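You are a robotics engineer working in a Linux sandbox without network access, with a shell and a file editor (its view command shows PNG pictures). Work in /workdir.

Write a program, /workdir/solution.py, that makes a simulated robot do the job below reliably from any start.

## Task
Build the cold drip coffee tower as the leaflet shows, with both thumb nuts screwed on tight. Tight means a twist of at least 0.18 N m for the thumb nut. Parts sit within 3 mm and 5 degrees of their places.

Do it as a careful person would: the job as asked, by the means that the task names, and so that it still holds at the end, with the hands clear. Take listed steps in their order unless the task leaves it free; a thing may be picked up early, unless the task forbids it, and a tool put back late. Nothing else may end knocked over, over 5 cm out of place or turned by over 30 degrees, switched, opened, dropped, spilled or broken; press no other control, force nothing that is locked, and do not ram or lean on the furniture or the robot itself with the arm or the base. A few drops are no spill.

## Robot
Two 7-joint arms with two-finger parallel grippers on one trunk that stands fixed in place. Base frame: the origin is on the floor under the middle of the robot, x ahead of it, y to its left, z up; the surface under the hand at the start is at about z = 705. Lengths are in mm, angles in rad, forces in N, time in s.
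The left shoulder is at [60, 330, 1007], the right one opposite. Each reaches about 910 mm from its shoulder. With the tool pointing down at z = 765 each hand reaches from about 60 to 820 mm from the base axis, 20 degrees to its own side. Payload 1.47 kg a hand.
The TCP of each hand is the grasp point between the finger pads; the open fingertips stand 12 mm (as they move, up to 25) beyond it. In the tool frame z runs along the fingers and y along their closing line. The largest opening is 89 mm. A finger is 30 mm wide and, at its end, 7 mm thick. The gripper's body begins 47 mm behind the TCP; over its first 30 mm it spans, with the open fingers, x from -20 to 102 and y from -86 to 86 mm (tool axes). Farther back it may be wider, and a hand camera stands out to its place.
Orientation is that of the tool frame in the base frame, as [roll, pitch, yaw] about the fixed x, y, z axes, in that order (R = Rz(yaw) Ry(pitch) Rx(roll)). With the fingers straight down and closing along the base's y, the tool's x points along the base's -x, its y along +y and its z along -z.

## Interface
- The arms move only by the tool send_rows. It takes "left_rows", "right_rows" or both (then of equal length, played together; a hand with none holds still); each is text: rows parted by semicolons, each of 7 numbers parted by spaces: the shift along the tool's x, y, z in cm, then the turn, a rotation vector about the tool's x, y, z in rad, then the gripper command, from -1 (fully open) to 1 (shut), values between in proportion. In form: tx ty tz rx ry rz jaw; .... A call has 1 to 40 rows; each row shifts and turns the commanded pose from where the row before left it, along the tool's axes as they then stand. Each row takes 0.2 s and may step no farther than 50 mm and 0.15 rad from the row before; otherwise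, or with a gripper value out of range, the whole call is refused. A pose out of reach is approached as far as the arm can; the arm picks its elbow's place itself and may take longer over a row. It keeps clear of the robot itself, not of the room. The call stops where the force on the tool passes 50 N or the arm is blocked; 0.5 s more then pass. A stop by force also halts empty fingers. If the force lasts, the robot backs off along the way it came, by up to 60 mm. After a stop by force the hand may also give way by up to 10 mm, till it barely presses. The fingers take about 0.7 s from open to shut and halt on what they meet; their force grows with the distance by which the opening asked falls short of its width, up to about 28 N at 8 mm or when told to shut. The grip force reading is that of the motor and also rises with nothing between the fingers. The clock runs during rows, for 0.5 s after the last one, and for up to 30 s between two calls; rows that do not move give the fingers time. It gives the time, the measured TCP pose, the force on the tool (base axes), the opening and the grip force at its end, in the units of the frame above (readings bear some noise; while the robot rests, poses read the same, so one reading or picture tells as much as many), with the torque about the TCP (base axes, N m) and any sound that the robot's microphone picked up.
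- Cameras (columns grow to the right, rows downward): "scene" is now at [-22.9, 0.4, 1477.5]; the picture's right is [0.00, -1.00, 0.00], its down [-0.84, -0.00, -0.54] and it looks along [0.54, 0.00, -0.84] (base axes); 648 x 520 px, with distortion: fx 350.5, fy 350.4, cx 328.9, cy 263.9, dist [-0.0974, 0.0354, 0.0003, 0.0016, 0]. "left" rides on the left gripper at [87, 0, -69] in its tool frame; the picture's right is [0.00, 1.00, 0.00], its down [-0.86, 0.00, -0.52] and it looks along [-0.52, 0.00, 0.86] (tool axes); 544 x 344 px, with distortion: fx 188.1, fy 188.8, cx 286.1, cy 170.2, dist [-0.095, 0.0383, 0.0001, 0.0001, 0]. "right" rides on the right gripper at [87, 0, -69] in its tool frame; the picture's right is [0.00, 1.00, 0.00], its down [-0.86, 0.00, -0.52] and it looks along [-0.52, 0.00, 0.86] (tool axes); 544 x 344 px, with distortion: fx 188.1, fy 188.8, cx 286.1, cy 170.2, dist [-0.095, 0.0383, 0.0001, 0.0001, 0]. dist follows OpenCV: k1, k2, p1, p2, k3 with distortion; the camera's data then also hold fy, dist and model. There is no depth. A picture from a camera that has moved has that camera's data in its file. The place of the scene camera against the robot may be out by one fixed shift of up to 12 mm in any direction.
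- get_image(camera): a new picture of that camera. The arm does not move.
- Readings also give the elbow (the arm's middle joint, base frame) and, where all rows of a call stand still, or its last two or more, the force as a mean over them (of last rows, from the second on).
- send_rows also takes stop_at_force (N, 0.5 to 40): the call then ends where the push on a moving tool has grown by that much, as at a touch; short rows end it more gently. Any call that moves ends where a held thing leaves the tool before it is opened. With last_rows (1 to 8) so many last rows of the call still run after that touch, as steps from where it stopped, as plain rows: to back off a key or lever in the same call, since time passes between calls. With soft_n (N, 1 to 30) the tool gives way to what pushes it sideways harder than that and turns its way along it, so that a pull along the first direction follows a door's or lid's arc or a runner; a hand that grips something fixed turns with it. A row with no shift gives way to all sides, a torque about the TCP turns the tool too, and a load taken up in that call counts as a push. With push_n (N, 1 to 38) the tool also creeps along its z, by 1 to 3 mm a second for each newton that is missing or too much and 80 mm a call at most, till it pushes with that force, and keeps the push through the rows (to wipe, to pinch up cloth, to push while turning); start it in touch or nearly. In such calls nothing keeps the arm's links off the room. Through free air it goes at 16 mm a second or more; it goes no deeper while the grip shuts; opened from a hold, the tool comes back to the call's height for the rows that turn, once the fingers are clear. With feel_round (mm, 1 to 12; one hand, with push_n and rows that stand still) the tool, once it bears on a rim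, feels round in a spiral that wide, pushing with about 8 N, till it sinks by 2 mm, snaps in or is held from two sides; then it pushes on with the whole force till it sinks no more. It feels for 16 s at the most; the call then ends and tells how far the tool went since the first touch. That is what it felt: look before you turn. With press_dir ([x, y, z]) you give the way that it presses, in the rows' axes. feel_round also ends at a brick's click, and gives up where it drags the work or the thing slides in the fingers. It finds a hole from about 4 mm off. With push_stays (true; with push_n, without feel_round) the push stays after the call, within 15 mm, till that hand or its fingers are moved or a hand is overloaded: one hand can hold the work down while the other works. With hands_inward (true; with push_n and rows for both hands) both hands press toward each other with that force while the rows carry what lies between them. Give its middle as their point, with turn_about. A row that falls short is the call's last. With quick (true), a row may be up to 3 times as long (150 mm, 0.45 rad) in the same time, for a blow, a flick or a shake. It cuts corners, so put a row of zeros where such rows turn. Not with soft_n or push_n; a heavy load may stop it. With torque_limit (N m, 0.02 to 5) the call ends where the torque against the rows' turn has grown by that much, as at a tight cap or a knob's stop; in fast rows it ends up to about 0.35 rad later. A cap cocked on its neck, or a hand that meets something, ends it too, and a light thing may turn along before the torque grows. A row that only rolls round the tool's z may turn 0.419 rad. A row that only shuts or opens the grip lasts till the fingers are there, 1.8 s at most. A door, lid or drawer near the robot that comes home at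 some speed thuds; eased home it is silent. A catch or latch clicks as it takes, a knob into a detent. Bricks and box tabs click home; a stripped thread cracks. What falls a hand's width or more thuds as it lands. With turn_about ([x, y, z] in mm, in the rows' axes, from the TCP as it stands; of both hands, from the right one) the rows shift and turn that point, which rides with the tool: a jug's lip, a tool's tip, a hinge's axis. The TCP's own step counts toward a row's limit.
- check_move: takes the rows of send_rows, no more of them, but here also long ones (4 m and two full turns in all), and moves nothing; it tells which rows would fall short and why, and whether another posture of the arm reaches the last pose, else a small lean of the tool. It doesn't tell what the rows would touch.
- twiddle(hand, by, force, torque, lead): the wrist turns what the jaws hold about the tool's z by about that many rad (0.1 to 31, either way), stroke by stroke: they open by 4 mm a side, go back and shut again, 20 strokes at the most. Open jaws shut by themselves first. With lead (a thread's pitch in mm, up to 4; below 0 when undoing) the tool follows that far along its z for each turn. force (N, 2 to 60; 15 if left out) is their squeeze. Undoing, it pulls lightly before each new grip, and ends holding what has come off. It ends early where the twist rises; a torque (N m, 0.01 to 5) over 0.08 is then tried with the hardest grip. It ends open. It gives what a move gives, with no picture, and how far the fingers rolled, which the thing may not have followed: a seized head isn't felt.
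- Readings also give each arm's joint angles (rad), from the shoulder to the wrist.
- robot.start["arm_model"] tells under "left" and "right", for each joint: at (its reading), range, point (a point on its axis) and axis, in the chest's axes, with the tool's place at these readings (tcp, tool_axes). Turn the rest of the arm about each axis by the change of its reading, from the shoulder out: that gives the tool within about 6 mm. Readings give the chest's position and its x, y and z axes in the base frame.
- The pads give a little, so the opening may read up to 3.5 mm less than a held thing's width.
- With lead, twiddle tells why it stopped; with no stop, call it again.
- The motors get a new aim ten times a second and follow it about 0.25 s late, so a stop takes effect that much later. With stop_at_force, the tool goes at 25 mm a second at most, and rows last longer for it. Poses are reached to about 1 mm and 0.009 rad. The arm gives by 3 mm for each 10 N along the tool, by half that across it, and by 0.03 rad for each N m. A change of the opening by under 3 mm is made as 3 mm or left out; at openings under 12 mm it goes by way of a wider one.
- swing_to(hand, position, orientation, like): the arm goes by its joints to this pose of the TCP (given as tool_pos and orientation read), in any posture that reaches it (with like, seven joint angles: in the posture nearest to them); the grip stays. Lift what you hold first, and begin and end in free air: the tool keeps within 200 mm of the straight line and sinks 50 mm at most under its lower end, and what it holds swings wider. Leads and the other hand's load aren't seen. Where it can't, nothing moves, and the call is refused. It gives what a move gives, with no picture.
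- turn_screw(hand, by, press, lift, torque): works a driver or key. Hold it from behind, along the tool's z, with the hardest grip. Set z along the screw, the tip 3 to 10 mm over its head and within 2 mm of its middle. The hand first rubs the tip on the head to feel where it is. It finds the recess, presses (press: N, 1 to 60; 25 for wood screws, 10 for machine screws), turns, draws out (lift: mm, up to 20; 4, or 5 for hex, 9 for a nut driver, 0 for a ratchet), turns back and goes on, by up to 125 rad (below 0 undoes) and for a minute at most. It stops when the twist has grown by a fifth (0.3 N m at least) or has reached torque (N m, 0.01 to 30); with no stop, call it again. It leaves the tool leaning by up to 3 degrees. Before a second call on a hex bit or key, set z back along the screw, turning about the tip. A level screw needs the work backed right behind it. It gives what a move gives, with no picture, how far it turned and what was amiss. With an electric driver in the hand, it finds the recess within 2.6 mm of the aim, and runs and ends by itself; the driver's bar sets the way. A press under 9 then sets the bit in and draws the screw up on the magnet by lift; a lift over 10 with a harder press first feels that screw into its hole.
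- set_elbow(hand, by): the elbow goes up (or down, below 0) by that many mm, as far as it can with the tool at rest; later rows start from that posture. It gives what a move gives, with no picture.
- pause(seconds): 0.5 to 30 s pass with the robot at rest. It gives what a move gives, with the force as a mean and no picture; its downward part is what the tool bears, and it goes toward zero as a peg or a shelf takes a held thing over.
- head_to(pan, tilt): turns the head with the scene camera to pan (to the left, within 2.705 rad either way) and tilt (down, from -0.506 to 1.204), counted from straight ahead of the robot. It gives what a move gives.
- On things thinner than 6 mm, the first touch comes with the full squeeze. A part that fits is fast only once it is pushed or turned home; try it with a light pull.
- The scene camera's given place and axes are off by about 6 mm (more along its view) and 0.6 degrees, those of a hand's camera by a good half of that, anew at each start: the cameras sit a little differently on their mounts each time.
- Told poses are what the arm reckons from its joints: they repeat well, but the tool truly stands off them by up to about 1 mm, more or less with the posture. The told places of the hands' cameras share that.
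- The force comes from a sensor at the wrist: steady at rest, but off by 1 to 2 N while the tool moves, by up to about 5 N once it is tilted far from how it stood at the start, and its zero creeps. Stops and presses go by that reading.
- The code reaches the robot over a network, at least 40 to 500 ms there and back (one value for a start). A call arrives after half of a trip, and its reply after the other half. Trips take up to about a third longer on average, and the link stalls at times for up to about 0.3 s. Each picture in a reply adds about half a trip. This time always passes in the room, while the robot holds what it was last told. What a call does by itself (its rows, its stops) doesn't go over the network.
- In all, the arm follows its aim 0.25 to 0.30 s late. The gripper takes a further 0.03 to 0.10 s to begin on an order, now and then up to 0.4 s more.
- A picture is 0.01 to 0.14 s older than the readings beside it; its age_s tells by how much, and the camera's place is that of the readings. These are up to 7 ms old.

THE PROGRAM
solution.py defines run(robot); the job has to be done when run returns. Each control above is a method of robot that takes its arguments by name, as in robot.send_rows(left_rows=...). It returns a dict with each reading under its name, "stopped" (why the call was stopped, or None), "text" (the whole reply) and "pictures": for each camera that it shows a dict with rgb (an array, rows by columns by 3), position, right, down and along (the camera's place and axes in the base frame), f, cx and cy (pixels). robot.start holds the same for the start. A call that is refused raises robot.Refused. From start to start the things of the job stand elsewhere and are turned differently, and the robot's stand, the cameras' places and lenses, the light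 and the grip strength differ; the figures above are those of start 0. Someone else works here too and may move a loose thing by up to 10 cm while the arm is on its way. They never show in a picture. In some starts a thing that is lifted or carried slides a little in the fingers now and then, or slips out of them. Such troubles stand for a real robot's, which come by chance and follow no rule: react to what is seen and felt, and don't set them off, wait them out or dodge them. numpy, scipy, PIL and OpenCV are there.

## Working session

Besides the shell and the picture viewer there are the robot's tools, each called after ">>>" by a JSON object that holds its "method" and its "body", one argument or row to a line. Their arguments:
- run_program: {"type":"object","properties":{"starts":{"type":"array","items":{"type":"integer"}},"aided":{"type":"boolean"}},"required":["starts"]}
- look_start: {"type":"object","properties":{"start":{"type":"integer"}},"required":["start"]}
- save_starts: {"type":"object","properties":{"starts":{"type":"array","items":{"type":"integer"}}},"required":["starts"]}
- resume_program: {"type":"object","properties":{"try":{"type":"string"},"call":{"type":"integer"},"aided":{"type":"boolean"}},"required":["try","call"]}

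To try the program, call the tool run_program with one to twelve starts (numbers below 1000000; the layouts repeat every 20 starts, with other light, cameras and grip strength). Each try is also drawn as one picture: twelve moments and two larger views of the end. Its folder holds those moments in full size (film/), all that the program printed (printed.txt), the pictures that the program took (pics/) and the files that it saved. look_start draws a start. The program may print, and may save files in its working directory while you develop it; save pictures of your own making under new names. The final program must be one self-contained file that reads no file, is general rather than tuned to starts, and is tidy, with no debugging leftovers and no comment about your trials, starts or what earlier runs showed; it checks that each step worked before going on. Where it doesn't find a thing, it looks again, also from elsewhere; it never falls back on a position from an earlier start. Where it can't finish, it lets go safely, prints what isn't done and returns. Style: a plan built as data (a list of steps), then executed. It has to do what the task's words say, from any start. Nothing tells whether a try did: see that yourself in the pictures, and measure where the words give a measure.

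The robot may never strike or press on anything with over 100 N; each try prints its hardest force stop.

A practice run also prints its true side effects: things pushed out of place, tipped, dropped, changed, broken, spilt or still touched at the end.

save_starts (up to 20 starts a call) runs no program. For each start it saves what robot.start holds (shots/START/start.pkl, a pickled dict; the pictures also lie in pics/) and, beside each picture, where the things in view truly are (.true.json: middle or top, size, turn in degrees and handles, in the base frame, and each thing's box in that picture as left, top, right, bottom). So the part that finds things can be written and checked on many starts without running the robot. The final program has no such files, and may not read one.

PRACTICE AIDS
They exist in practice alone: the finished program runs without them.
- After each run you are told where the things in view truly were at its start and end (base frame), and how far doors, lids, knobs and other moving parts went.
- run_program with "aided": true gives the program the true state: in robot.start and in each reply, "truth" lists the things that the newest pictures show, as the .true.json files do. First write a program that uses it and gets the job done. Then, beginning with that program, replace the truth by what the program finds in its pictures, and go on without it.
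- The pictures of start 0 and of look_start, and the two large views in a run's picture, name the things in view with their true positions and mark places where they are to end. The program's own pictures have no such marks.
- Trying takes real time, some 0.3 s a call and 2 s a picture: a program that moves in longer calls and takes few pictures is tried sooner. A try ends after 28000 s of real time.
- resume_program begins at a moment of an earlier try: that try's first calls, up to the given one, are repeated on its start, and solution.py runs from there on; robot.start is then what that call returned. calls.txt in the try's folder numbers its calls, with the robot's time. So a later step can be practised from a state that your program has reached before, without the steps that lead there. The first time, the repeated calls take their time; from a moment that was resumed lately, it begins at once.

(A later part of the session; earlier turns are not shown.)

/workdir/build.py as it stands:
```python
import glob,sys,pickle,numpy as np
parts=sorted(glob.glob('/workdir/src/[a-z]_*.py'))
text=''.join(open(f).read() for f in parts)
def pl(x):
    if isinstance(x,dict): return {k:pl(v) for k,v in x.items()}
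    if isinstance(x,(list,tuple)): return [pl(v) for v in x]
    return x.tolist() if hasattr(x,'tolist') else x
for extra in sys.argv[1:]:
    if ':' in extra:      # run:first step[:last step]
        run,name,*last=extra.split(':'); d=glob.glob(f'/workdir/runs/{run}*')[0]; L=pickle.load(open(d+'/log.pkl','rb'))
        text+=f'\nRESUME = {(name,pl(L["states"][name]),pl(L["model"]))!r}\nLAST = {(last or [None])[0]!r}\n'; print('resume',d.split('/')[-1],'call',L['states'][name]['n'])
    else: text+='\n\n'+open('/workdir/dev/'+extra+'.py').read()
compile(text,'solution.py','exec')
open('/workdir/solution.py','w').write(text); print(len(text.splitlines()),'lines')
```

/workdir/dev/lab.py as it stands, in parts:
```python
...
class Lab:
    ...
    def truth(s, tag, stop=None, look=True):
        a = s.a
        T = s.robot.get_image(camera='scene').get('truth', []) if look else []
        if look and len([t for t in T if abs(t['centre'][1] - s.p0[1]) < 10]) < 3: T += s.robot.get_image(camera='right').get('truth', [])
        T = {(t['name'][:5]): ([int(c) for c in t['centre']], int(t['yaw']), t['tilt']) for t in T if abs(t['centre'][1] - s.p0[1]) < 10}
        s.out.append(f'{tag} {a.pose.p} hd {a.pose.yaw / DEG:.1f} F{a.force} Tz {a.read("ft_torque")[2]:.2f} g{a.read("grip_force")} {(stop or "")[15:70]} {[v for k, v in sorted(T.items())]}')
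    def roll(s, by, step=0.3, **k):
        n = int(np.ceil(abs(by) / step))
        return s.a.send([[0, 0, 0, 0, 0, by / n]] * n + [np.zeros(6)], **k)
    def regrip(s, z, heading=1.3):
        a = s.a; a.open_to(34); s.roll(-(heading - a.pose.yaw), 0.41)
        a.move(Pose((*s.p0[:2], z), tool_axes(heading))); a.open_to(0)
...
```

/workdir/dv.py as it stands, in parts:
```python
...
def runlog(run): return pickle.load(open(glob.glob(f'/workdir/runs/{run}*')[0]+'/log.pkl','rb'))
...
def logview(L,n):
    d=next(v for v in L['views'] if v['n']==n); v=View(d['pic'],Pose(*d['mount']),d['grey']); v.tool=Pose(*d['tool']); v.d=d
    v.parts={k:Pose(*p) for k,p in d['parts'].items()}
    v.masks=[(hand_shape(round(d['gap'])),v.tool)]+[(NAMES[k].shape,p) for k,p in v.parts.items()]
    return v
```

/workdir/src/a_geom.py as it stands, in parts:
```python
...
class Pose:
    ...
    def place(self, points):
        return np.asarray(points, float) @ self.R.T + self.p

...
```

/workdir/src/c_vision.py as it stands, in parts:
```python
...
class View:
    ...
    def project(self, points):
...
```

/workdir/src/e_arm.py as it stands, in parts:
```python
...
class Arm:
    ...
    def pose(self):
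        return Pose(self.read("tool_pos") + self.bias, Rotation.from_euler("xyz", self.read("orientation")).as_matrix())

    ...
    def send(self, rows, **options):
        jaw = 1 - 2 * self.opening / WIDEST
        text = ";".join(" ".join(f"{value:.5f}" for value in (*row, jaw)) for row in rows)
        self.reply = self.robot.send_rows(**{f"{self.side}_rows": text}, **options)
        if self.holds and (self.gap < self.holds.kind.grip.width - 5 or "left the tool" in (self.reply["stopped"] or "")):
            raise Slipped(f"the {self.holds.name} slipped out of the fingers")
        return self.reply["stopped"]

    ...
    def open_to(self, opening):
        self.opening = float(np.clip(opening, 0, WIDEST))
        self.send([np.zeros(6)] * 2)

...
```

>>> {"method": "resume_program", "body": {
  "try": "018_start0",
  "call": 634,
  "aided": true
}}

```text
start 0: the program ran to its end; ended at 1166 s after 118 calls; force stops 0; side effects: none; picture: runs/020_start0/film.png
truly, at the start (base frame, mm): tower base middle [462.0, -40.0, 717.0], turned -90.0 degrees; long post middle [575.0, -240.0, 792.0], turned -96.0 degrees; short post middle [560.0, -379.0, 762.0], turned -96.0 degrees; long post middle [568.0, -309.0, 792.0], turned -96.0 degrees; short post middle [552.0, -448.0, 762.0], turned -96.0 degrees; drip jug middle [513.0, 155.0, 749.0], turned -84.0 degrees; jug funnel middle [330.0, 142.0, 719.0], turned -84.0 degrees; cup shelf middle [364.0, -285.0, 723.0], turned 60.0 degrees; grounds cup middle [506.0, 257.0, 741.0], turned -84.0 degrees; sieve disc middle [404.0, 296.0, 734.0], turned -84.0 degrees; cup lid middle [320.0, 237.0, 719.0], turned -84.0 degrees; flask shelf middle [489.0, -295.0, 723.0], turned -96.0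 degrees; water flask middle [491.0, 358.0, 761.0], turned -84.0 degrees; valve needle middle [417.0, 198.0, 775.0], turned -84.0 degrees; flask lid middle [310.0, 331.0, 719.0], turned -84.0 degrees; thumb nut middle [388.0, -425.0, 718.0], turned -96.0 degrees
truly, at the end (base frame, mm): tower base middle [462.0, -40.0, 717.0], turned -90.0 degrees; long post middle [462.0, -110.0, 797.0], turned -91.0 degrees; short post middle [463.0, 30.0, 919.0], turned -5.0 degrees; long post middle [463.0, 30.0, 797.0], turned -2.0 degrees; short post middle [462.0, -110.0, 919.0], turned 87.0 degrees; drip jug middle [462.0, -40.0, 763.0], turned -112.0 degrees; jug funnel middle [462.0, -41.0, 806.0], turned -99.0 degrees; cup shelf middle [462.0, -40.0, 860.0], turned 90.0 degrees; grounds cup middle [463.0, -40.0, 868.0], turned -164.0 degrees; cup lid middle [464.0, -40.0, 903.0], turned -148.0 degrees; flask shelf middle [463.0, -41.0, 957.0], turned -90.0 degrees; water flask middle [491.0, 358.0, 761.0], turned -84.0 degrees; valve needle middle [417.0, 198.0, 775.0], turned -84.0 degrees; flask lid middle [310.0, 331.0, 719.0], turned -84.0 degrees; thumb nut middle [462.0, -110.0, 972.0], turned -81.0 degrees; thumb nut middle [463.0, 30.0, 972.0], turned -74.0 degrees
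```

```bash
cd /workdir && cat runs/020*/lab.txt
```

```text
start [463.1  30.1 997.9] hd 30.1 F[ 0.  -0.4  0.6] Tz -0.01 g27.1  [([463, 30, 797], 0, 0), ([463, 30, 919], 1, 0), ([463, 30, 979], -63, 0)]
roll 0 [462.5  29.6 997.6] hd -74.3 F[0.3 0.4 0. ] Tz -0.01 g28.1  []
roll 1 [463.1  29.3 996.3] hd -74.7 F[-0.2 -0.3  0.3] Tz -0.02 g28.2  []
roll 2 [462.9  29.5 995.9] hd -74.2 F[-0.5 -0.2  0.1] Tz 0.00 g27.6  []
roll 3 [463.4  30.  995. ] hd -74.5 F[-0.1 -0.3  0.4] Tz -0.01 g27.8  []
roll 4 [463.6  30.2 994.9] hd -74.2 F[-0.8 -0.5  0. ] Tz 0.00 g27.9  []
roll 5 [463.3  29.8 994.9] hd -74.4 F[-0.7 -0.3  0.2] Tz 0.01 g27.8  []
roll 6 [463.   29.6 993.4] hd -74.2 F[-0.5 -0.2  0.3] Tz -0.01 g28.0  []
roll 7 [463.7  30.2 993. ] hd -74.7 F[-0.3 -0.9  0. ] Tz 0.00 g28.1  []
roll 8 [463.1  30.5 992.6] hd -74.4 F[-0.3 -0.7  0.1] Tz 0.01 g28.0  []
roll 9 [463.7  30.4 992. ] hd -74.7 F[-0.6 -0.6 -0.3] Tz 0.01 g27.2  []
roll 10 [462.4  30.2 991.4] hd -74.3 F[-0.1 -0.6  0.1] Tz -0.01 g28.5  []
roll 11 [462.4  29.7 991. ] hd -74.2 F[-0.2 -0.2 -0.1] Tz -0.01 g28.0  []
roll 12 [462.8  29.3 990.4] hd -74.4 F[-0.2 -0.2  0. ] Tz -0.01 g28.1  []
roll 13 [463.3  30.7 989.9] hd -74.7 F[-0.5 -0.9 -0.1] Tz -0.01 g28.0  []
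roll 14 [462.9  30.4 989.8] hd -59.0 F[-0.5 -0.9 -0.3] Tz -0.08 g27.5 13 (right hand): the torque grew by the amount asked; t [([463, 30, 798], -2, 0), ([463, 31, 919], -5, 0), ([463, 31, 972], -67, 0)]
regripped [463.6  30.  989.2] hd -0.2 F[-0.1  0.4  0.2] Tz -0.03 g27.6  [([463, 30, 797], -3, 0), ([463, 30, 919], -6, 0), ([463, 30, 972], -69, 0)]
back [463.3  30.1 989.4] hd 2.5 F[-0.7  0.2  0.6] Tz -0.10 g27.6  [([462, 30, 798], 0, 0), ([462, 30, 920], -3, 0), ([462, 30, 972], -66, 0)]
back [462.7  30.2 989.5] hd 5.5 F[-0.3 -0.1  0.2] Tz -0.11 g27.7  [([462, 30, 798], 0, 1), ([462, 30, 920], -2, 1), ([462, 30, 972], -63, 1)]
back [462.7  30.3 989.6] hd 8.3 F[-0.3  0.1 -0.1] Tz -0.10 g28.0  [([462, 30, 798], 0, 1), ([461, 30, 920], -2, 1), ([462, 30, 972], -61, 1)]
back [462.7  30.3 989.5] hd 11.1 F[-0.3  0.  -0.1] Tz -0.06 g28.1  [([462, 30, 798], 0, 1), ([461, 30, 920], -2, 1), ([462, 30, 972], -58, 1)]
back [462.8  30.3 989.5] hd 14.0 F[ 0.  -0.1  0.2] Tz -0.06 g27.7  [([462, 30, 798], 0, 1), ([462, 30, 920], -2, 1), ([462, 30, 972], -55, 1)]
back [462.9  30.3 989.5] hd 17.1 F[ 0.  -0.7  0.1] Tz -0.05 g27.8  [([462, 30, 798], -1, 0), ([462, 30, 920], -2, 1), ([462, 30, 972], -52, 1)]
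on [463.2  30.1 989.4] hd 14.3 F[ 0.1 -0.6  0. ] Tz 0.00 g27.6  [([462, 30, 798], -1, 0), ([462, 30, 919], -4, 1), ([463, 30, 972], -55, 1)]
on [463.1  30.1 989.2] hd 11.3 F[ 0.4 -0.4 -0.1] Tz -0.01 g27.8  [([462, 30, 798], -1, 0), ([462, 30, 919], -4, 0), ([463, 30, 972], -58, 0)]
on [463.3  30.2 989.3] hd 8.7 F[ 0.3 -0.4  0. ] Tz 0.01 g28.1  [([462, 30, 797], -1, 0), ([463, 30, 919], -5, 0), ([463, 30, 972], -60, 0)]
on [463.1  30.1 989.3] hd 6.1 F[ 0.1 -0.5 -0.1] Tz 0.02 g28.1  [([463, 30, 797], -1, 0), ([463, 30, 919], -5, 0), ([463, 30, 972], -63, 0)]
on [463.1  30.2 989.3] hd 3.0 F[ 0.2 -0.2 -0.1] Tz 0.05 g27.8  [([463, 30, 798], -2, 0), ([463, 30, 919], -6, 0), ([463, 30, 972], -66, 0)]
on [463.1  30.3 989.3] hd 0.4 F[ 0.2 -0.3 -0.1] Tz 0.08 g27.9  [([463, 30, 798], -3, 0), ([463, 30, 919], -6, 0), ([463, 30, 972], -68, 0)]
on [463.4  30.4 989.4] hd -2.5 F[-0.2 -0.2  0.2] Tz 0.12 g27.9  [([463, 30, 798], -3, 0), ([463, 30, 919], -7, 0), ([463, 30, 972], -70, 0)]
on [463.3  30.4 989.3] hd -5.4 F[-0.5 -0.4 -0.2] Tz 0.12 g28.0  [([463, 30, 798], -3, 0), ([463, 30, 919], -7, 0), ([463, 31, 972], -70, 0)]
on [463.3  30.4 989.3] hd -8.2 F[-0.4 -0.3 -0.1] Tz 0.10 g28.0  [([463, 30, 798], -3, 0), ([463, 30, 919], -7, 0), ([463, 30, 972], -70, 0)]
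on [463.2  30.4 989.3] hd -11.1 F[-0.3 -0.5 -0.2] Tz 0.09 g27.8  [([463, 30, 798], -3, 0), ([463, 30, 919], -7, 0), ([463, 31, 972], -70, 0)]
open [463.3  30.4 989.3] hd -11.6 F[-0.3 -0.4 -0.1] Tz -0.02 g0.0  [([463, 30, 797], -3, 0), ([463, 30, 919], -5, 0), ([463, 30, 972], -69, 0)]
   {'by': 2, 'force': 28, 'torque': 0.3}fingers rolled: 2.007 | strokes: 3
tw [462.7  31.3 989.4] hd -65.5 F[-0.2 -0.6  0.1] Tz -0.03 g0.1  [([463, 30, 797], -2, 0), ([463, 30, 919], -5, 0), ([463, 30, 972], -73, 0)]
   {'by': 2, 'force': 60, 'torque': 0.45}fingers rolled: 2.007 | strokes: 3
tw [462.2  31.8 989.7] hd -58.1 F[ 0.1 -0.4  0.2] Tz -0.03 g0.0  [([463, 30, 797], -2, 0), ([463, 30, 919], -5, 0), ([463, 30, 972], -74, 0)]
   {'by': 2, 'force': 60, 'torque': 0.7}fingers rolled: 2.007 | strokes: 3
tw [462.2  31.4 989.5] hd -51.3 F[ 0.2 -0.4  0.1] Tz -0.02 g0.1  [([463, 30, 797], -2, 0), ([463, 30, 919], -5, 0), ([463, 30, 972], -74, 0)]
```

```bash
cd /workdir && python3 - <<'EOF'
from dv import *
L=runlog('018'); ims=[]
for n in (413,415,417,421,427):
    v=logview(L,n); P=v.parts['first thumb nut']; c=v.project(P.place([0,0,9])).astype(int)
    im=np.asarray(v.d['pic']['rgb'])[max(c[1]-40,0):c[1]+40,c[0]-40:c[0]+40,::-1]
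    ims.append(cv2.resize(im,(400,400),interpolation=cv2.INTER_CUBIC))
cv2.imwrite('tmp/a.png',np.vstack([np.hstack(ims[:3]),np.hstack(ims[3:]+[ims[0]*0])]))
EOF
grep -h -B1 -A1 "TEXT" runs/014*/trace.txt runs/01[23]*/trace.txt | cut -c1-330 | head -40
```

```text
grep: runs/01[23]*/trace.txt: No such file or directory
```

View /workdir/tmp/a.png

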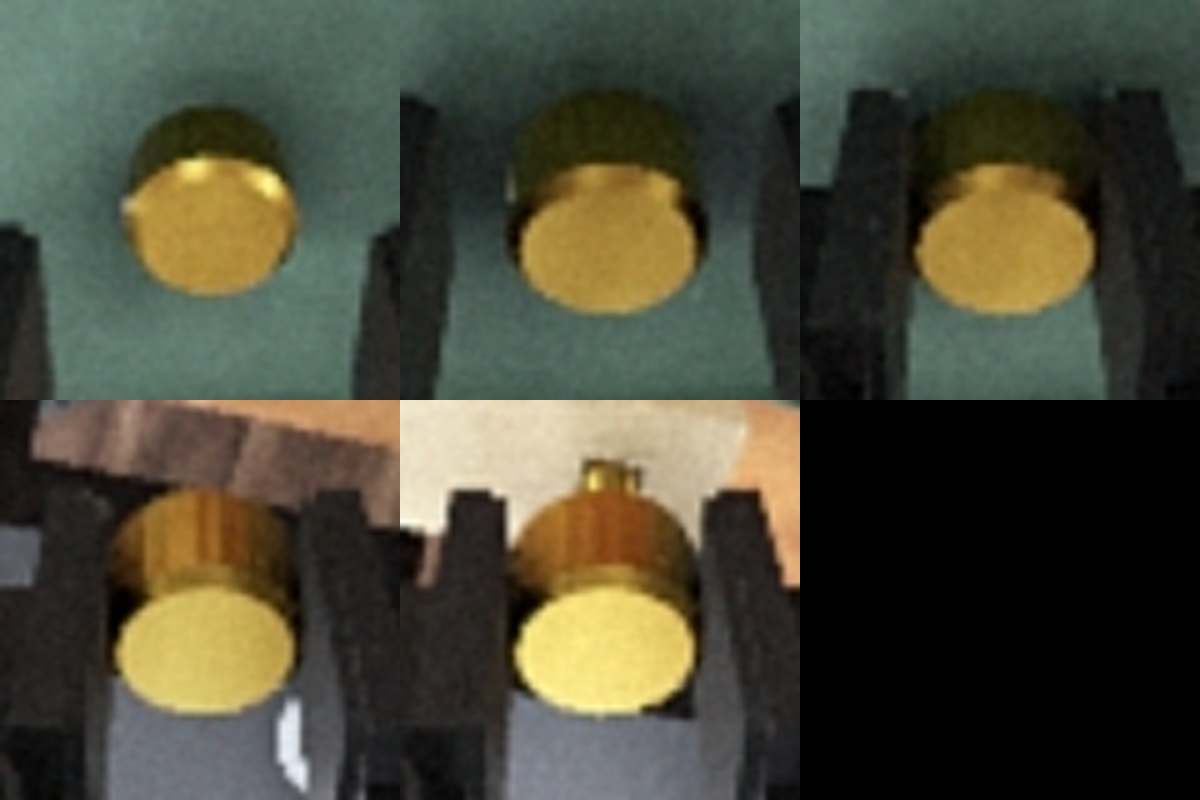

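```bash
cd /workdir && grep -n "twid\|TEXT" runs/011*/trace.txt runs/014*/* runs/013*/* runs/012*/* 2>/dev/null | grep -v Binary | cut -c1-300 | tail -22; cat > dev/x.py <<'EOF'
def experiment(L, a):
    L.truth('start'); z = L.p0[2] - 1; turned = 0
    for k in range(20):
        if k: L.regrip(z - turned * 1.25 / 2 / np.pi)
        h = a.pose.yaw
        s = L.roll(h + 1.3, 0.2, torque_limit=0.08); turned += h - a.pose.yaw
        if s: break
    L.truth(f'roll {k}', s)
    for depth in (15, 12, 9, 6, 4):
        for limit in (0.15, 0.2, 0.25, 0.3):
            L.regrip(981 + 25 - depth, 1.0); L.truth('regripped', look=False)
            s = L.roll(1.5, 0.08, torque_limit=limit); L.truth(f'depth {depth} limit {limit}', s, look=limit == 0.3 or not s)
            if not s: break
EOF
python3 build.py lab x
```

```text
runs/014_start1/solution.py:1065:            arm.reply = self.robot.twiddle(hand=arm.side, by=31, force=15, torque=0.25, lead=1.0)
runs/014_start1/solution.py:1120:            if k == 'twiddle' or 'thud' in r['text'] or 'click' in r['text']: say('      TEXT', ' | '.join(l for l in r['text'].splitlines() if not l.startswith(('left', 'right', 'chest', 'head', 'clock'))))
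runs/013_start1/solution.py:1054:            arm.reply = self.robot.twiddle(hand=arm.side, by=31, force=15, torque=0.25, lead=1.0)
runs/012_start1/solution.py:1054:            arm.reply = self.robot.twiddle(hand=arm.side, by=31, force=15, torque=0.25, lead=1.0)
1181 lines
```

>>> {"method": "resume_program", "body": {
  "try": "018_start0",
  "call": 634,
  "aided": true
}}

```text
start 0: the program ran to its end; ended at 1214 s after 173 calls; force stops 0; side effects: cd nut1 is still touched; picture: runs/021_start0/film.png
truly, at the start (base frame, mm): tower base middle [462.0, -40.0, 717.0], turned -90.0 degrees; long post middle [575.0, -240.0, 792.0], turned -96.0 degrees; short post middle [560.0, -379.0, 762.0], turned -96.0 degrees; long post middle [568.0, -309.0, 792.0], turned -96.0 degrees; short post middle [552.0, -448.0, 762.0], turned -96.0 degrees; drip jug middle [513.0, 155.0, 749.0], turned -84.0 degrees; jug funnel middle [330.0, 142.0, 719.0], turned -84.0 degrees; cup shelf middle [364.0, -285.0, 723.0], turned 60.0 degrees; grounds cup middle [506.0, 257.0, 741.0], turned -84.0 degrees; sieve disc middle [404.0, 296.0, 734.0], turned -84.0 degrees; cup lid middle [320.0, 237.0, 719.0], turned -84.0 degrees; flask shelf middle [489.0, -295.0, 723.0], turned -96.0 degrees; water flask middle [491.0, 358.0, 761.0], turned -84.0 degrees; valve needle middle [417.0, 198.0, 775.0], turned -84.0 degrees; flask lid middle [310.0, 331.0, 719.0], turned -84.0 degrees; thumb nut middle [388.0, -425.0, 718.0], turned -96.0 degrees
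truly, at the end (base frame, mm): tower base middle [462.0, -40.0, 717.0], turned -90.0 degrees; long post middle [462.0, -110.0, 797.0], turned -90.0 degrees; short post middle [463.0, 30.0, 919.0], turned -5.0 degrees; long post middle [463.0, 30.0, 797.0], turned -3.0 degrees; short post middle [462.0, -109.0, 919.0], turned 88.0 degrees; drip jug middle [462.0, -40.0, 763.0], turned -112.0 degrees; jug funnel middle [462.0, -41.0, 806.0], turned -99.0 degrees; cup shelf middle [462.0, -40.0, 860.0], turned 90.0 degrees; grounds cup middle [463.0, -40.0, 868.0], turned -164.0 degrees; cup lid middle [463.0, -39.0, 903.0], turned -147.0 degrees; flask shelf middle [463.0, -40.0, 957.0], turned -90.0 degrees; water flask middle [491.0, 358.0, 761.0], turned -84.0 degrees; valve needle middle [417.0, 198.0, 775.0], turned -84.0 degrees; flask lid middle [310.0, 331.0, 719.0], turned -84.0 degrees; thumb nut middle [463.0, -109.0, 972.0], turned -81.0 degrees; thumb nut middle [463.0, 30.0, 972.0], turned -75.0 degrees
```

```bash
cd /workdir && cat runs/021*/lab.txt
```

```text
start [463.1  30.1 997.9] hd 30.1 F[ 0.  -0.4  0.6] Tz -0.01 g27.1  [([463, 30, 797], 0, 0), ([463, 30, 919], 1, 0), ([463, 30, 979], -63, 0)]
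roll 14 [463.1  29.7 989.7] hd -57.3 F[-0.7  0.1  0.3] Tz -0.12 g28.0 12 (right hand): the torque grew by the amount asked; t [([463, 30, 798], -2, 0), ([463, 29, 919], -5, 0), ([463, 30, 972], -67, 0)]
regripped [463.8  29.9 991.1] hd 57.3 F[-0.5  0.2  0.1] Tz -0.03 g27.6  []
depth 15 limit 0.15 [463.7  30.1 991. ] hd 55.0 F[-0.2  0.1 -0.1] Tz -0.08 g28.2 2 (right hand): the torque grew by the amount asked; th []
regripped [463.4  30.2 991.2] hd 57.0 F[-0.6 -0.1  0.2] Tz -0.05 g27.9  []
depth 15 limit 0.2 [463.1  30.3 991. ] hd 52.9 F[-0.3  0.1 -0.2] Tz -0.08 g27.4 3 (right hand): the torque grew by the amount asked; th []
regripped [463.   30.4 991.2] hd 57.2 F[-0.6  0.   0. ] Tz -0.04 g28.6  []
depth 15 limit 0.25 [463.   30.4 991.1] hd 46.3 F[-0.2 -0.4  0.2] Tz 0.05 g27.5 3 (right hand): the torque grew by the amount asked; th []
regripped [462.9  30.5 991.3] hd 57.0 F[-0.5  0.  -0.1] Tz -0.01 g28.0  []
depth 15 limit 0.3 [463.2  30.  991. ] hd -28.3 F[-0.1 -0.3  0. ] Tz 0.15 g27.7  [([463, 30, 798], -3, 0), ([463, 30, 919], -8, 0), ([463, 30, 972], -75, 0)]
regripped [462.9  30.  993.6] hd 57.0 F[-0.2  0.2  0.4] Tz -0.02 g27.5  []
depth 12 limit 0.15 [462.6  30.  993.5] hd 51.3 F[-0.5 -0.3  0.1] Tz -0.07 g28.1 3 (right hand): the torque grew by the amount asked; th []
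regripped [463.4  30.1 993.4] hd 57.3 F[-0.3  0.3  0.1] Tz -0.01 g27.7  []
depth 12 limit 0.2 [463.1  30.  993.3] hd 49.3 F[-0.6 -0.7 -0.1] Tz 0.00 g27.9 3 (right hand): the torque grew by the amount asked; th []
regripped [463.   30.2 993.6] hd 57.3 F[-0.3  0.   0.1] Tz -0.02 g27.8  []
depth 12 limit 0.25 [463.   30.  993.5] hd 47.8 F[-0.5 -0.6 -0.1] Tz 0.01 g27.5 3 (right hand): the torque grew by the amount asked; th []
regripped [462.8  30.1 993.7] hd 57.0 F[-0.2 -0.4  0.1] Tz -0.01 g27.9  []
depth 12 limit 0.3 [462.8  30.2 993.5] hd -28.3 F[ 0.  -0.7 -0.2] Tz 0.14 g27.8  [([463, 30, 798], -3, 0), ([463, 30, 919], -8, 0), ([462, 30, 972], -76, 0)]
regripped [463.   30.4 997.1] hd 57.3 F[-0.3  0.   0.2] Tz -0.03 g28.0  []
depth 9 limit 0.15 [463.   30.1 997.1] hd 51.6 F[-0.3 -0.8  0. ] Tz -0.08 g28.4 3 (right hand): the torque grew by the amount asked; th []
regripped [462.8  30.2 997.2] hd 57.1 F[0.  0.1 0. ] Tz -0.02 g27.7  []
depth 9 limit 0.2 [463.3  30.3 997.1] hd 48.9 F[-0.2 -0.7  0.1] Tz -0.04 g27.7 3 (right hand): the torque grew by the amount asked; th []
regripped [463.2  30.5 997.3] hd 57.5 F[-0.1 -0.3  0.1] Tz -0.02 g28.0  []
depth 9 limit 0.25 [463.   30.  997.1] hd 46.5 F[ 0.  -0.9  0.1] Tz 0.00 g28.3 3 (right hand): the torque grew by the amount asked; th []
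regripped [462.8  30.2 997.4] hd 57.6 F[ 0.  -0.5 -0.2] Tz -0.03 g27.6  []
depth 9 limit 0.3 [463.3  30.2 997. ] hd -28.2 F[ 0.2 -0.4  0.1] Tz 0.16 g28.0  [([463, 30, 798], -3, 0), ([463, 30, 919], -8, 0), ([463, 30, 972], -76, 0)]
regripped [463.1  29.9 999.8] hd 57.5 F[-0.1  0.  -0.2] Tz -0.02 g27.6  []
depth 6 limit 0.15 [462.8  30.1 999.7] hd 54.7 F[-0.4 -0.1 -0.1] Tz -0.08 g27.3 3 (right hand): the torque grew by the amount asked; th []
regripped [ 463.3   30.6 1000.1] hd 57.6 F[-0.1  0.3  0.3] Tz 0.03 g27.6  []
depth 6 limit 0.2 [ 463.1   30.4 1000. ] hd 48.2 F[-0.4 -0.7  0.1] Tz -0.01 g28.3 3 (right hand): the torque grew by the amount asked; th []
regripped [ 463.    30.6 1000.1] hd 57.5 F[ 0.2 -0.5 -0.1] Tz 0.04 g28.2  []
depth 6 limit 0.25 [ 463.3   30.1 1000.1] hd -28.1 F[-0.1 -0.1 -0.2] Tz 0.20 g27.9  [([463, 30, 798], -3, 0), ([463, 30, 919], -8, 0), ([463, 30, 972], -77, 0)]
regripped [ 463.9   30.2 1001.9] hd 57.3 F[-0.5  0.4  0.5] Tz -0.02 g27.3  []
depth 4 limit 0.15 [ 463.7   30.3 1002.2] hd 54.1 F[-0.2  0.3  0.2] Tz -0.10 g27.3 3 (right hand): the torque grew by the amount asked; th []
regripped [ 463.7   29.8 1001.9] hd 57.4 F[0.  0.6 0.2] Tz -0.02 g27.7  []
depth 4 limit 0.2 [ 463.7   30.2 1002.4] hd 51.5 F[-0.4  0.3  0.2] Tz -0.08 g27.9 3 (right hand): the torque grew by the amount asked; th []
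regripped [ 462.7   30.3 1001.5] hd 57.3 F[ 0.  -0.2  0.4] Tz -0.02 g28.3  []
depth 4 limit 0.25 [ 463.2   29.9 1004.7] hd 43.8 F[ 0.  -0.4  1.4] Tz -0.03 g21.8 4 (right hand): the held thing left the tool; the comma []
regripped [ 463.2   30.4 1001.8] hd 57.3 F[0.2 0.  0.2] Tz 0.00 g28.0  []
depth 4 limit 0.3 [ 463.2   30.3 1004.8] hd 44.8 F[-0.1  0.2  1. ] Tz -0.04 g22.8 3 (right hand): the held thing left the tool; the comma [([463, 30, 797], -3, 0), ([463, 30, 919], -5, 0), ([463, 30, 972], -75, 0)]
```

```bash
cd /workdir && cat > dev/x.py <<'EOF'
def experiment(L, a):
    z = L.p0[2] - 1; turned = 0
    for k in range(20):
        if k: L.regrip(z - turned * 1.25 / 2 / np.pi)
        h = a.pose.yaw
        s = L.roll(h + 1.3, 0.2, torque_limit=0.08); turned += h - a.pose.yaw
        if s: break
    L.truth(f'roll {k}', s)
    L.regrip(992, -0.8); L.truth('regripped')
    def peek(tag):
        a.open_to(34); L.truth(tag + ' open'); a.open_to(0)
    for k in range(3):
        L.roll(-0.5, 0.02); L.truth('slow back')
    peek('')
    L.roll(1.2, 0.41); L.truth('fast on'); peek('')
    L.roll(-1.2, 0.41); L.truth('fast back'); peek('')
    for k in range(3):
        L.roll(0.4, 0.02); L.truth('slow on')
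    L.roll(-1.2, 0.04); L.truth('slow back'); peek('')
    s = L.roll(2.0, 0.41, torque_limit=0.25); L.truth('fast tight', s); peek('')
EOF
python3 build.py lab x
```

```text
1188 lines
```

>>> {"method": "resume_program", "body": {
  "try": "018_start0",
  "call": 634,
  "aided": true
}}

```text
start 0: the program ran to its end; ended at 1130 s after 112 calls; force stops 0; side effects: cd nut1 is still touched; picture: runs/022_start0/film.png
truly, at the start (base frame, mm): tower base middle [462.0, -40.0, 717.0], turned -90.0 degrees; long post middle [575.0, -240.0, 792.0], turned -96.0 degrees; short post middle [560.0, -379.0, 762.0], turned -96.0 degrees; long post middle [568.0, -309.0, 792.0], turned -96.0 degrees; short post middle [552.0, -448.0, 762.0], turned -96.0 degrees; drip jug middle [513.0, 155.0, 749.0], turned -84.0 degrees; jug funnel middle [330.0, 142.0, 719.0], turned -84.0 degrees; cup shelf middle [364.0, -285.0, 723.0], turned 60.0 degrees; grounds cup middle [506.0, 257.0, 741.0], turned -84.0 degrees; sieve disc middle [404.0, 296.0, 734.0], turned -84.0 degrees; cup lid middle [320.0, 237.0, 719.0], turned -84.0 degrees; flask shelf middle [489.0, -295.0, 723.0], turned -96.0 degrees; water flask middle [491.0, 358.0, 761.0], turned -84.0 degrees; valve needle middle [417.0, 198.0, 775.0], turned -84.0 degrees; flask lid middle [310.0, 331.0, 719.0], turned -84.0 degrees; thumb nut middle [388.0, -425.0, 718.0], turned -96.0 degrees
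truly, at the end (base frame, mm): tower base middle [462.0, -40.0, 717.0], turned -90.0 degrees; long post middle [462.0, -110.0, 797.0], turned -92.0 degrees; short post middle [463.0, 30.0, 919.0], turned -6.0 degrees; long post middle [463.0, 30.0, 797.0], turned -3.0 degrees; short post middle [463.0, -110.0, 919.0], turned 88.0 degrees; drip jug middle [462.0, -40.0, 763.0], turned -112.0 degrees; jug funnel middle [462.0, -41.0, 806.0], turned -99.0 degrees; cup shelf middle [462.0, -40.0, 860.0], turned 90.0 degrees; grounds cup middle [463.0, -40.0, 868.0], turned -164.0 degrees; cup lid middle [463.0, -40.0, 903.0], turned -148.0 degrees; flask shelf middle [463.0, -40.0, 957.0], turned -89.0 degrees; water flask middle [491.0, 358.0, 761.0], turned -84.0 degrees; valve needle middle [417.0, 198.0, 775.0], turned -84.0 degrees; flask lid middle [310.0, 331.0, 719.0], turned -84.0 degrees; thumb nut middle [463.0, -110.0, 972.0], turned -81.0 degrees; thumb nut middle [463.0, 30.0, 972.0], turned -74.0 degrees
```

```bash
cd /workdir && cat runs/022*/lab.txt
```

```text
roll 14 [463.   30.  989.8] hd -61.2 F[-0.1  0.2  0.1] Tz -0.09 g27.6 13 (right hand): the torque grew by the amount asked; t [([462, 30, 797], -1, 0), ([463, 30, 919], -4, 0), ([463, 30, 972], -67, 0)]
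regripped [462.2  30.2 991.9] hd -46.0 F[-0.3 -0.8  0. ] Tz -0.03 g28.1  [([463, 30, 797], -3, 0), ([463, 30, 919], -6, 0), ([463, 30, 972], -69, 0)]
slow back [462.7  30.3 991.9] hd -17.3 F[-0.5 -0.6  0. ] Tz -0.06 g27.3  [([462, 30, 797], 0, 0), ([463, 30, 919], 3, 1), ([463, 30, 972], -41, 1)]
slow back [462.5  30.1 992. ] hd 11.7 F[-0.4 -0.3  0.1] Tz -0.05 g27.9  [([463, 30, 798], 0, 0), ([463, 30, 919], 4, 0), ([463, 30, 972], -12, 0)]
slow back [462.1  29.9 992. ] hd 40.5 F[-0.4 -0.5 -0.3] Tz -0.05 g27.7  [([462, 30, 797], 1, 0), ([463, 30, 919], 4, 0), ([463, 30, 972], 17, 0)]
 open [462.1  29.9 992.1] hd 40.5 F[-0.3 -0.2 -0.1] Tz -0.02 g0.1  [([462, 30, 797], 1, 0), ([462, 30, 919], 4, 0), ([462, 30, 972], 17, 0)]
fast on [462.4  30.  991.9] hd -28.5 F[-0.4 -1.   0.2] Tz -0.04 g28.3  [([463, 30, 797], -2, 0), ([463, 30, 919], -6, 0), ([463, 30, 972], -52, 0)]
 open [462.5  30.  991.9] hd -28.5 F[-0.6 -0.3  0.1] Tz -0.03 g0.1  [([463, 30, 797], -2, 0), ([463, 30, 919], -6, 0), ([463, 30, 972], -52, 0)]
fast back [462.2  30.2 992.1] hd 40.4 F[ 0.  -0.4  0.2] Tz -0.03 g27.8  [([463, 30, 797], -2, 0), ([463, 30, 919], 2, 0), ([463, 30, 972], 17, 0)]
 open [462.3  30.2 992.1] hd 40.3 F[-0.1 -0.3  0.1] Tz -0.03 g0.0  [([463, 30, 797], -2, 0), ([463, 30, 919], 1, 0), ([463, 30, 972], 16, 0)]
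slow on [462.5  30.  992.1] hd 17.3 F[-0.1  0.   0.1] Tz -0.01 g27.8  [([463, 30, 797], -2, 0), ([463, 30, 919], -6, 0), ([463, 30, 972], -7, 0)]
slow on [462.5  29.9 992. ] hd -5.3 F[-0.2 -0.2 -0.1] Tz -0.01 g28.1  [([463, 30, 797], -2, 0), ([463, 30, 919], -6, 0), ([463, 30, 972], -29, 0)]
slow on [462.5  30.  992. ] hd -28.3 F[-0.4 -0.3 -0.2] Tz -0.01 g28.4  [([463, 30, 797], -3, 0), ([463, 30, 919], -6, 0), ([463, 30, 972], -52, 0)]
slow back [462.2  30.2 992.2] hd 40.0 F[ 0.  -0.6  0.1] Tz -0.03 g28.4  [([463, 30, 797], -2, 0), ([463, 30, 919], 1, 0), ([463, 30, 972], 16, 0)]
 open [462.2  30.2 992.2] hd 40.0 F[-0.2 -0.6  0. ] Tz -0.02 g0.1  [([463, 30, 797], -2, 0), ([463, 30, 919], 1, 0), ([463, 30, 972], 16, 0)]
fast tight [462.3  30.2 991.9] hd -71.4 F[-0.4 -0.4 -0.1] Tz -0.09 g27.8 6 (right hand): the torque grew by the amount asked; th [([463, 30, 797], -3, 0), ([463, 30, 919], -5, 0), ([463, 30, 972], -73, 0)]
 open [462.3  30.1 991.8] hd -71.3 F[-0.3 -0.4 -0.2] Tz -0.03 g0.1  [([463, 30, 797], -3, 0), ([463, 30, 919], -6, 0), ([463, 30, 972], -74, 0)]
```

```bash
cd /workdir && cat > dev/x.py <<'EOF'
def experiment(L, a):
    z = L.p0[2] - 1; turned = 0
    for k in range(20):
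        if k: L.regrip(max(z - turned * 1.25 / 2 / np.pi, 993))
        h = a.pose.yaw
        s = L.roll(h + 1.3, 0.3, torque_limit=0.08); turned += h - a.pose.yaw
        if s: break
    L.truth(f'roll {k}', s)
    def peek(tag):
        a.open_to(34); L.truth(tag + ' open'); a.open_to(0)
    for push, back in ((8, .7), (5, .7), (3, .7), (8, .55), (12, .7)):
        L.regrip(995, 0.0)
        L.roll(-back, 0.1); L.truth('back')
        a.send([np.zeros(6)] * 5, push_n=push); L.truth('push', look=False)
        s = L.roll(1.2, 0.1, push_n=push, torque_limit=0.1); L.truth(f'push {push}', s); peek('')
        if push == 12:
            L.regrip(995, 0.4)
            s = L.roll(0.8, 0.08, torque_limit=0.25); L.truth('tight', s); peek('')
    a.open_to(34)
EOF
python3 build.py lab x
```

```text
1187 lines
```

>>> {"method": "resume_program", "body": {
  "try": "018_start0",
  "call": 634,
  "aided": true
}}

```text
start 0: the program ran to its end; ended at 1137 s after 142 calls; force stops 0; side effects: none; picture: runs/023_start0/film.png
truly, at the start (base frame, mm): tower base middle [462.0, -40.0, 717.0], turned -90.0 degrees; long post middle [575.0, -240.0, 792.0], turned -96.0 degrees; short post middle [560.0, -379.0, 762.0], turned -96.0 degrees; long post middle [568.0, -309.0, 792.0], turned -96.0 degrees; short post middle [552.0, -448.0, 762.0], turned -96.0 degrees; drip jug middle [513.0, 155.0, 749.0], turned -84.0 degrees; jug funnel middle [330.0, 142.0, 719.0], turned -84.0 degrees; cup shelf middle [364.0, -285.0, 723.0], turned 60.0 degrees; grounds cup middle [506.0, 257.0, 741.0], turned -84.0 degrees; sieve disc middle [404.0, 296.0, 734.0], turned -84.0 degrees; cup lid middle [320.0, 237.0, 719.0], turned -84.0 degrees; flask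 shelf middle [489.0, -295.0, 723.0], turned -96.0 degrees; water flask middle [491.0, 358.0, 761.0], turned -84.0 degrees; valve needle middle [417.0, 198.0, 775.0], turned -84.0 degrees; flask lid middle [310.0, 331.0, 719.0], turned -84.0 degrees; thumb nut middle [388.0, -425.0, 718.0], turned -96.0 degrees
truly, at the end (base frame, mm): tower base middle [462.0, -40.0, 717.0], turned -90.0 degrees; long post middle [462.0, -110.0, 797.0], turned -91.0 degrees; short post middle [463.0, 30.0, 919.0], turned 6.0 degrees; long post middle [463.0, 30.0, 797.0], turned 2.0 degrees; short post middle [462.0, -110.0, 919.0], turned 87.0 degrees; drip jug middle [462.0, -40.0, 763.0], turned -112.0 degrees; jug funnel middle [462.0, -41.0, 806.0], turned -99.0 degrees; cup shelf middle [462.0, -40.0, 860.0], turned 90.0 degrees; grounds cup middle [463.0, -40.0, 868.0], turned -164.0 degrees; cup lid middle [463.0, -40.0, 903.0], turned -148.0 degrees; flask shelf middle [463.0, -41.0, 957.0], turned -90.0 degrees; water flask middle [491.0, 358.0, 761.0], turned -84.0 degrees; valve needle middle [417.0, 198.0, 775.0], turned -84.0 degrees; flask lid middle [310.0, 331.0, 719.0], turned -84.0 degrees; thumb nut middle [462.0, -110.0, 972.0], turned -81.0 degrees; thumb nut middle [463.0, 30.0, 972.0], turned -60.0 degrees
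```

```bash
cd /workdir && cat runs/023*/lab.txt
```

```text
roll 14 [463.2  30.  992.8] hd -66.0 F[-0.6 -0.3  0.6] Tz -0.11 g28.2 10 (right hand): the torque grew by the amount asked; t [([462, 30, 798], 0, 0), ([463, 30, 920], -2, 1), ([463, 30, 972], -69, 1)]
back [463.7  30.4 994.6] hd 39.8 F[ 0.   0.2 -0.1] Tz -0.04 g27.6  [([462, 30, 798], 0, 0), ([462, 29, 920], 1, 0), ([463, 29, 972], -42, 0)]
push [464.6  31.3 994.3] hd 39.8 F[-0.5 -0.6  8.2] Tz -0.05 g28.2  []
push 8 [464.6  31.  994.1] hd 19.6 F[-0.1 -0.7  0.2] Tz -0.06 g28.1 5 (right hand): the torque grew by the amount asked; th [([463, 30, 798], 1, 0), ([463, 30, 919], 2, 0), ([463, 30, 972], -61, 0)]
 open [464.6  30.9 994.1] hd 19.6 F[-0.2 -0.3 -0.2] Tz -0.02 g0.0  [([463, 30, 797], 1, 0), ([463, 30, 919], 0, 0), ([463, 30, 972], -62, 0)]
back [463.4  30.6 995.3] hd 40.0 F[ 0.1 -0.3  0.2] Tz -0.05 g27.6  [([462, 30, 798], 1, 0), ([463, 30, 919], 5, 0), ([463, 30, 972], -22, 0)]
push [463.9  31.3 995.2] hd 39.9 F[-0.4 -0.6  5.6] Tz -0.05 g28.0  []
push 5 [463.9  30.8 994.7] hd 3.2 F[ 0.1 -0.7  0. ] Tz -0.10 g28.2 8 (right hand): the torque grew by the amount asked; th [([463, 30, 798], 3, 0), ([463, 31, 919], 6, 0), ([463, 31, 972], -55, 0)]
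 open [463.8  30.9 994.6] hd 3.7 F[-0.1 -0.4 -0.2] Tz -0.03 g0.1  [([463, 30, 797], 2, 0), ([463, 30, 919], 5, 0), ([463, 30, 972], -56, 0)]
back [462.7  30.2 995.4] hd 40.2 F[-0.1  0.2  0.1] Tz -0.04 g28.2  [([463, 30, 798], 2, 0), ([462, 30, 919], 6, 0), ([462, 30, 972], -16, 0)]
push [462.9  30.5 995.3] hd 40.1 F[-0.4 -0.2  3.2] Tz -0.05 g28.5  []
push 3 [464.   30.1 995.1] hd -1.4 F[-0.5  0.1  1. ] Tz -0.15 g27.8 9 (right hand): the torque grew by the amount asked; th [([463, 30, 798], 3, 0), ([463, 30, 919], 7, 0), ([463, 30, 972], -56, 0)]
 open [463.9  30.2 995.1] hd -0.8 F[-0.4 -0.1 -0.2] Tz -0.02 g0.1  [([463, 30, 797], 2, 0), ([463, 30, 919], 5, 0), ([463, 30, 972], -58, 0)]
back [462.7  30.5 995.4] hd 31.5 F[ 0.  -0.1 -0.3] Tz -0.04 g27.8  [([463, 30, 797], 2, 0), ([463, 30, 919], 6, 0), ([463, 30, 972], -26, 0)]
push [463.7  30.9 995.4] hd 31.5 F[-0.7 -0.9  7.9] Tz -0.04 g27.5  []
push 8 [464.   30.4 994.9] hd -0.2 F[-0.5 -0.7  0.3] Tz -0.12 g28.2 7 (right hand): the torque grew by the amount asked; th [([463, 30, 798], 3, 0), ([463, 30, 919], 7, 0), ([464, 30, 972], -55, 0)]
 open [463.9  30.7 994.7] hd -0.2 F[-0.1 -0.4 -0.1] Tz -0.03 g0.0  [([463, 30, 797], 2, 0), ([463, 30, 919], 6, 0), ([463, 30, 972], -55, 0)]
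back [462.9  30.8 994.9] hd 40.1 F[-0.4  0.   0.1] Tz -0.03 g28.0  [([463, 30, 797], 2, 0), ([463, 30, 919], 6, 0), ([463, 30, 972], -16, 0)]
push [464.8  31.4 994.8] hd 40.0 F[-0.9 -1.6 12. ] Tz -0.05 g27.7  []
push 12 [465.   30.6 993.8] hd -2.2 F[-0.4 -0.9  0.4] Tz -0.14 g27.8 9 (right hand): the torque grew by the amount asked; th [([463, 30, 798], 3, 0), ([464, 31, 919], 7, 1), ([465, 31, 972], -55, 1)]
 open [464.7  30.9 993.8] hd -2.0 F[-0.3 -0.3  0. ] Tz -0.04 g0.0  [([463, 30, 797], 2, 0), ([463, 30, 919], 6, 0), ([463, 30, 972], -56, 0)]
tight [463.2  29.4 995.4] hd 14.1 F[-0.6 -0.3  0. ] Tz 0.00 g28.0 3 (right hand): the torque grew by the amount asked; th [([464, 30, 798], 1, 1), ([465, 30, 920], 4, 1), ([464, 30, 972], -62, 1)]
 open [463.1  29.5 995.3] hd 14.2 F[-0.2 -0.4  0. ] Tz -0.04 g0.0  [([463, 30, 797], 2, 0), ([463, 30, 919], 6, 0), ([463, 30, 972], -60, 0)]
```

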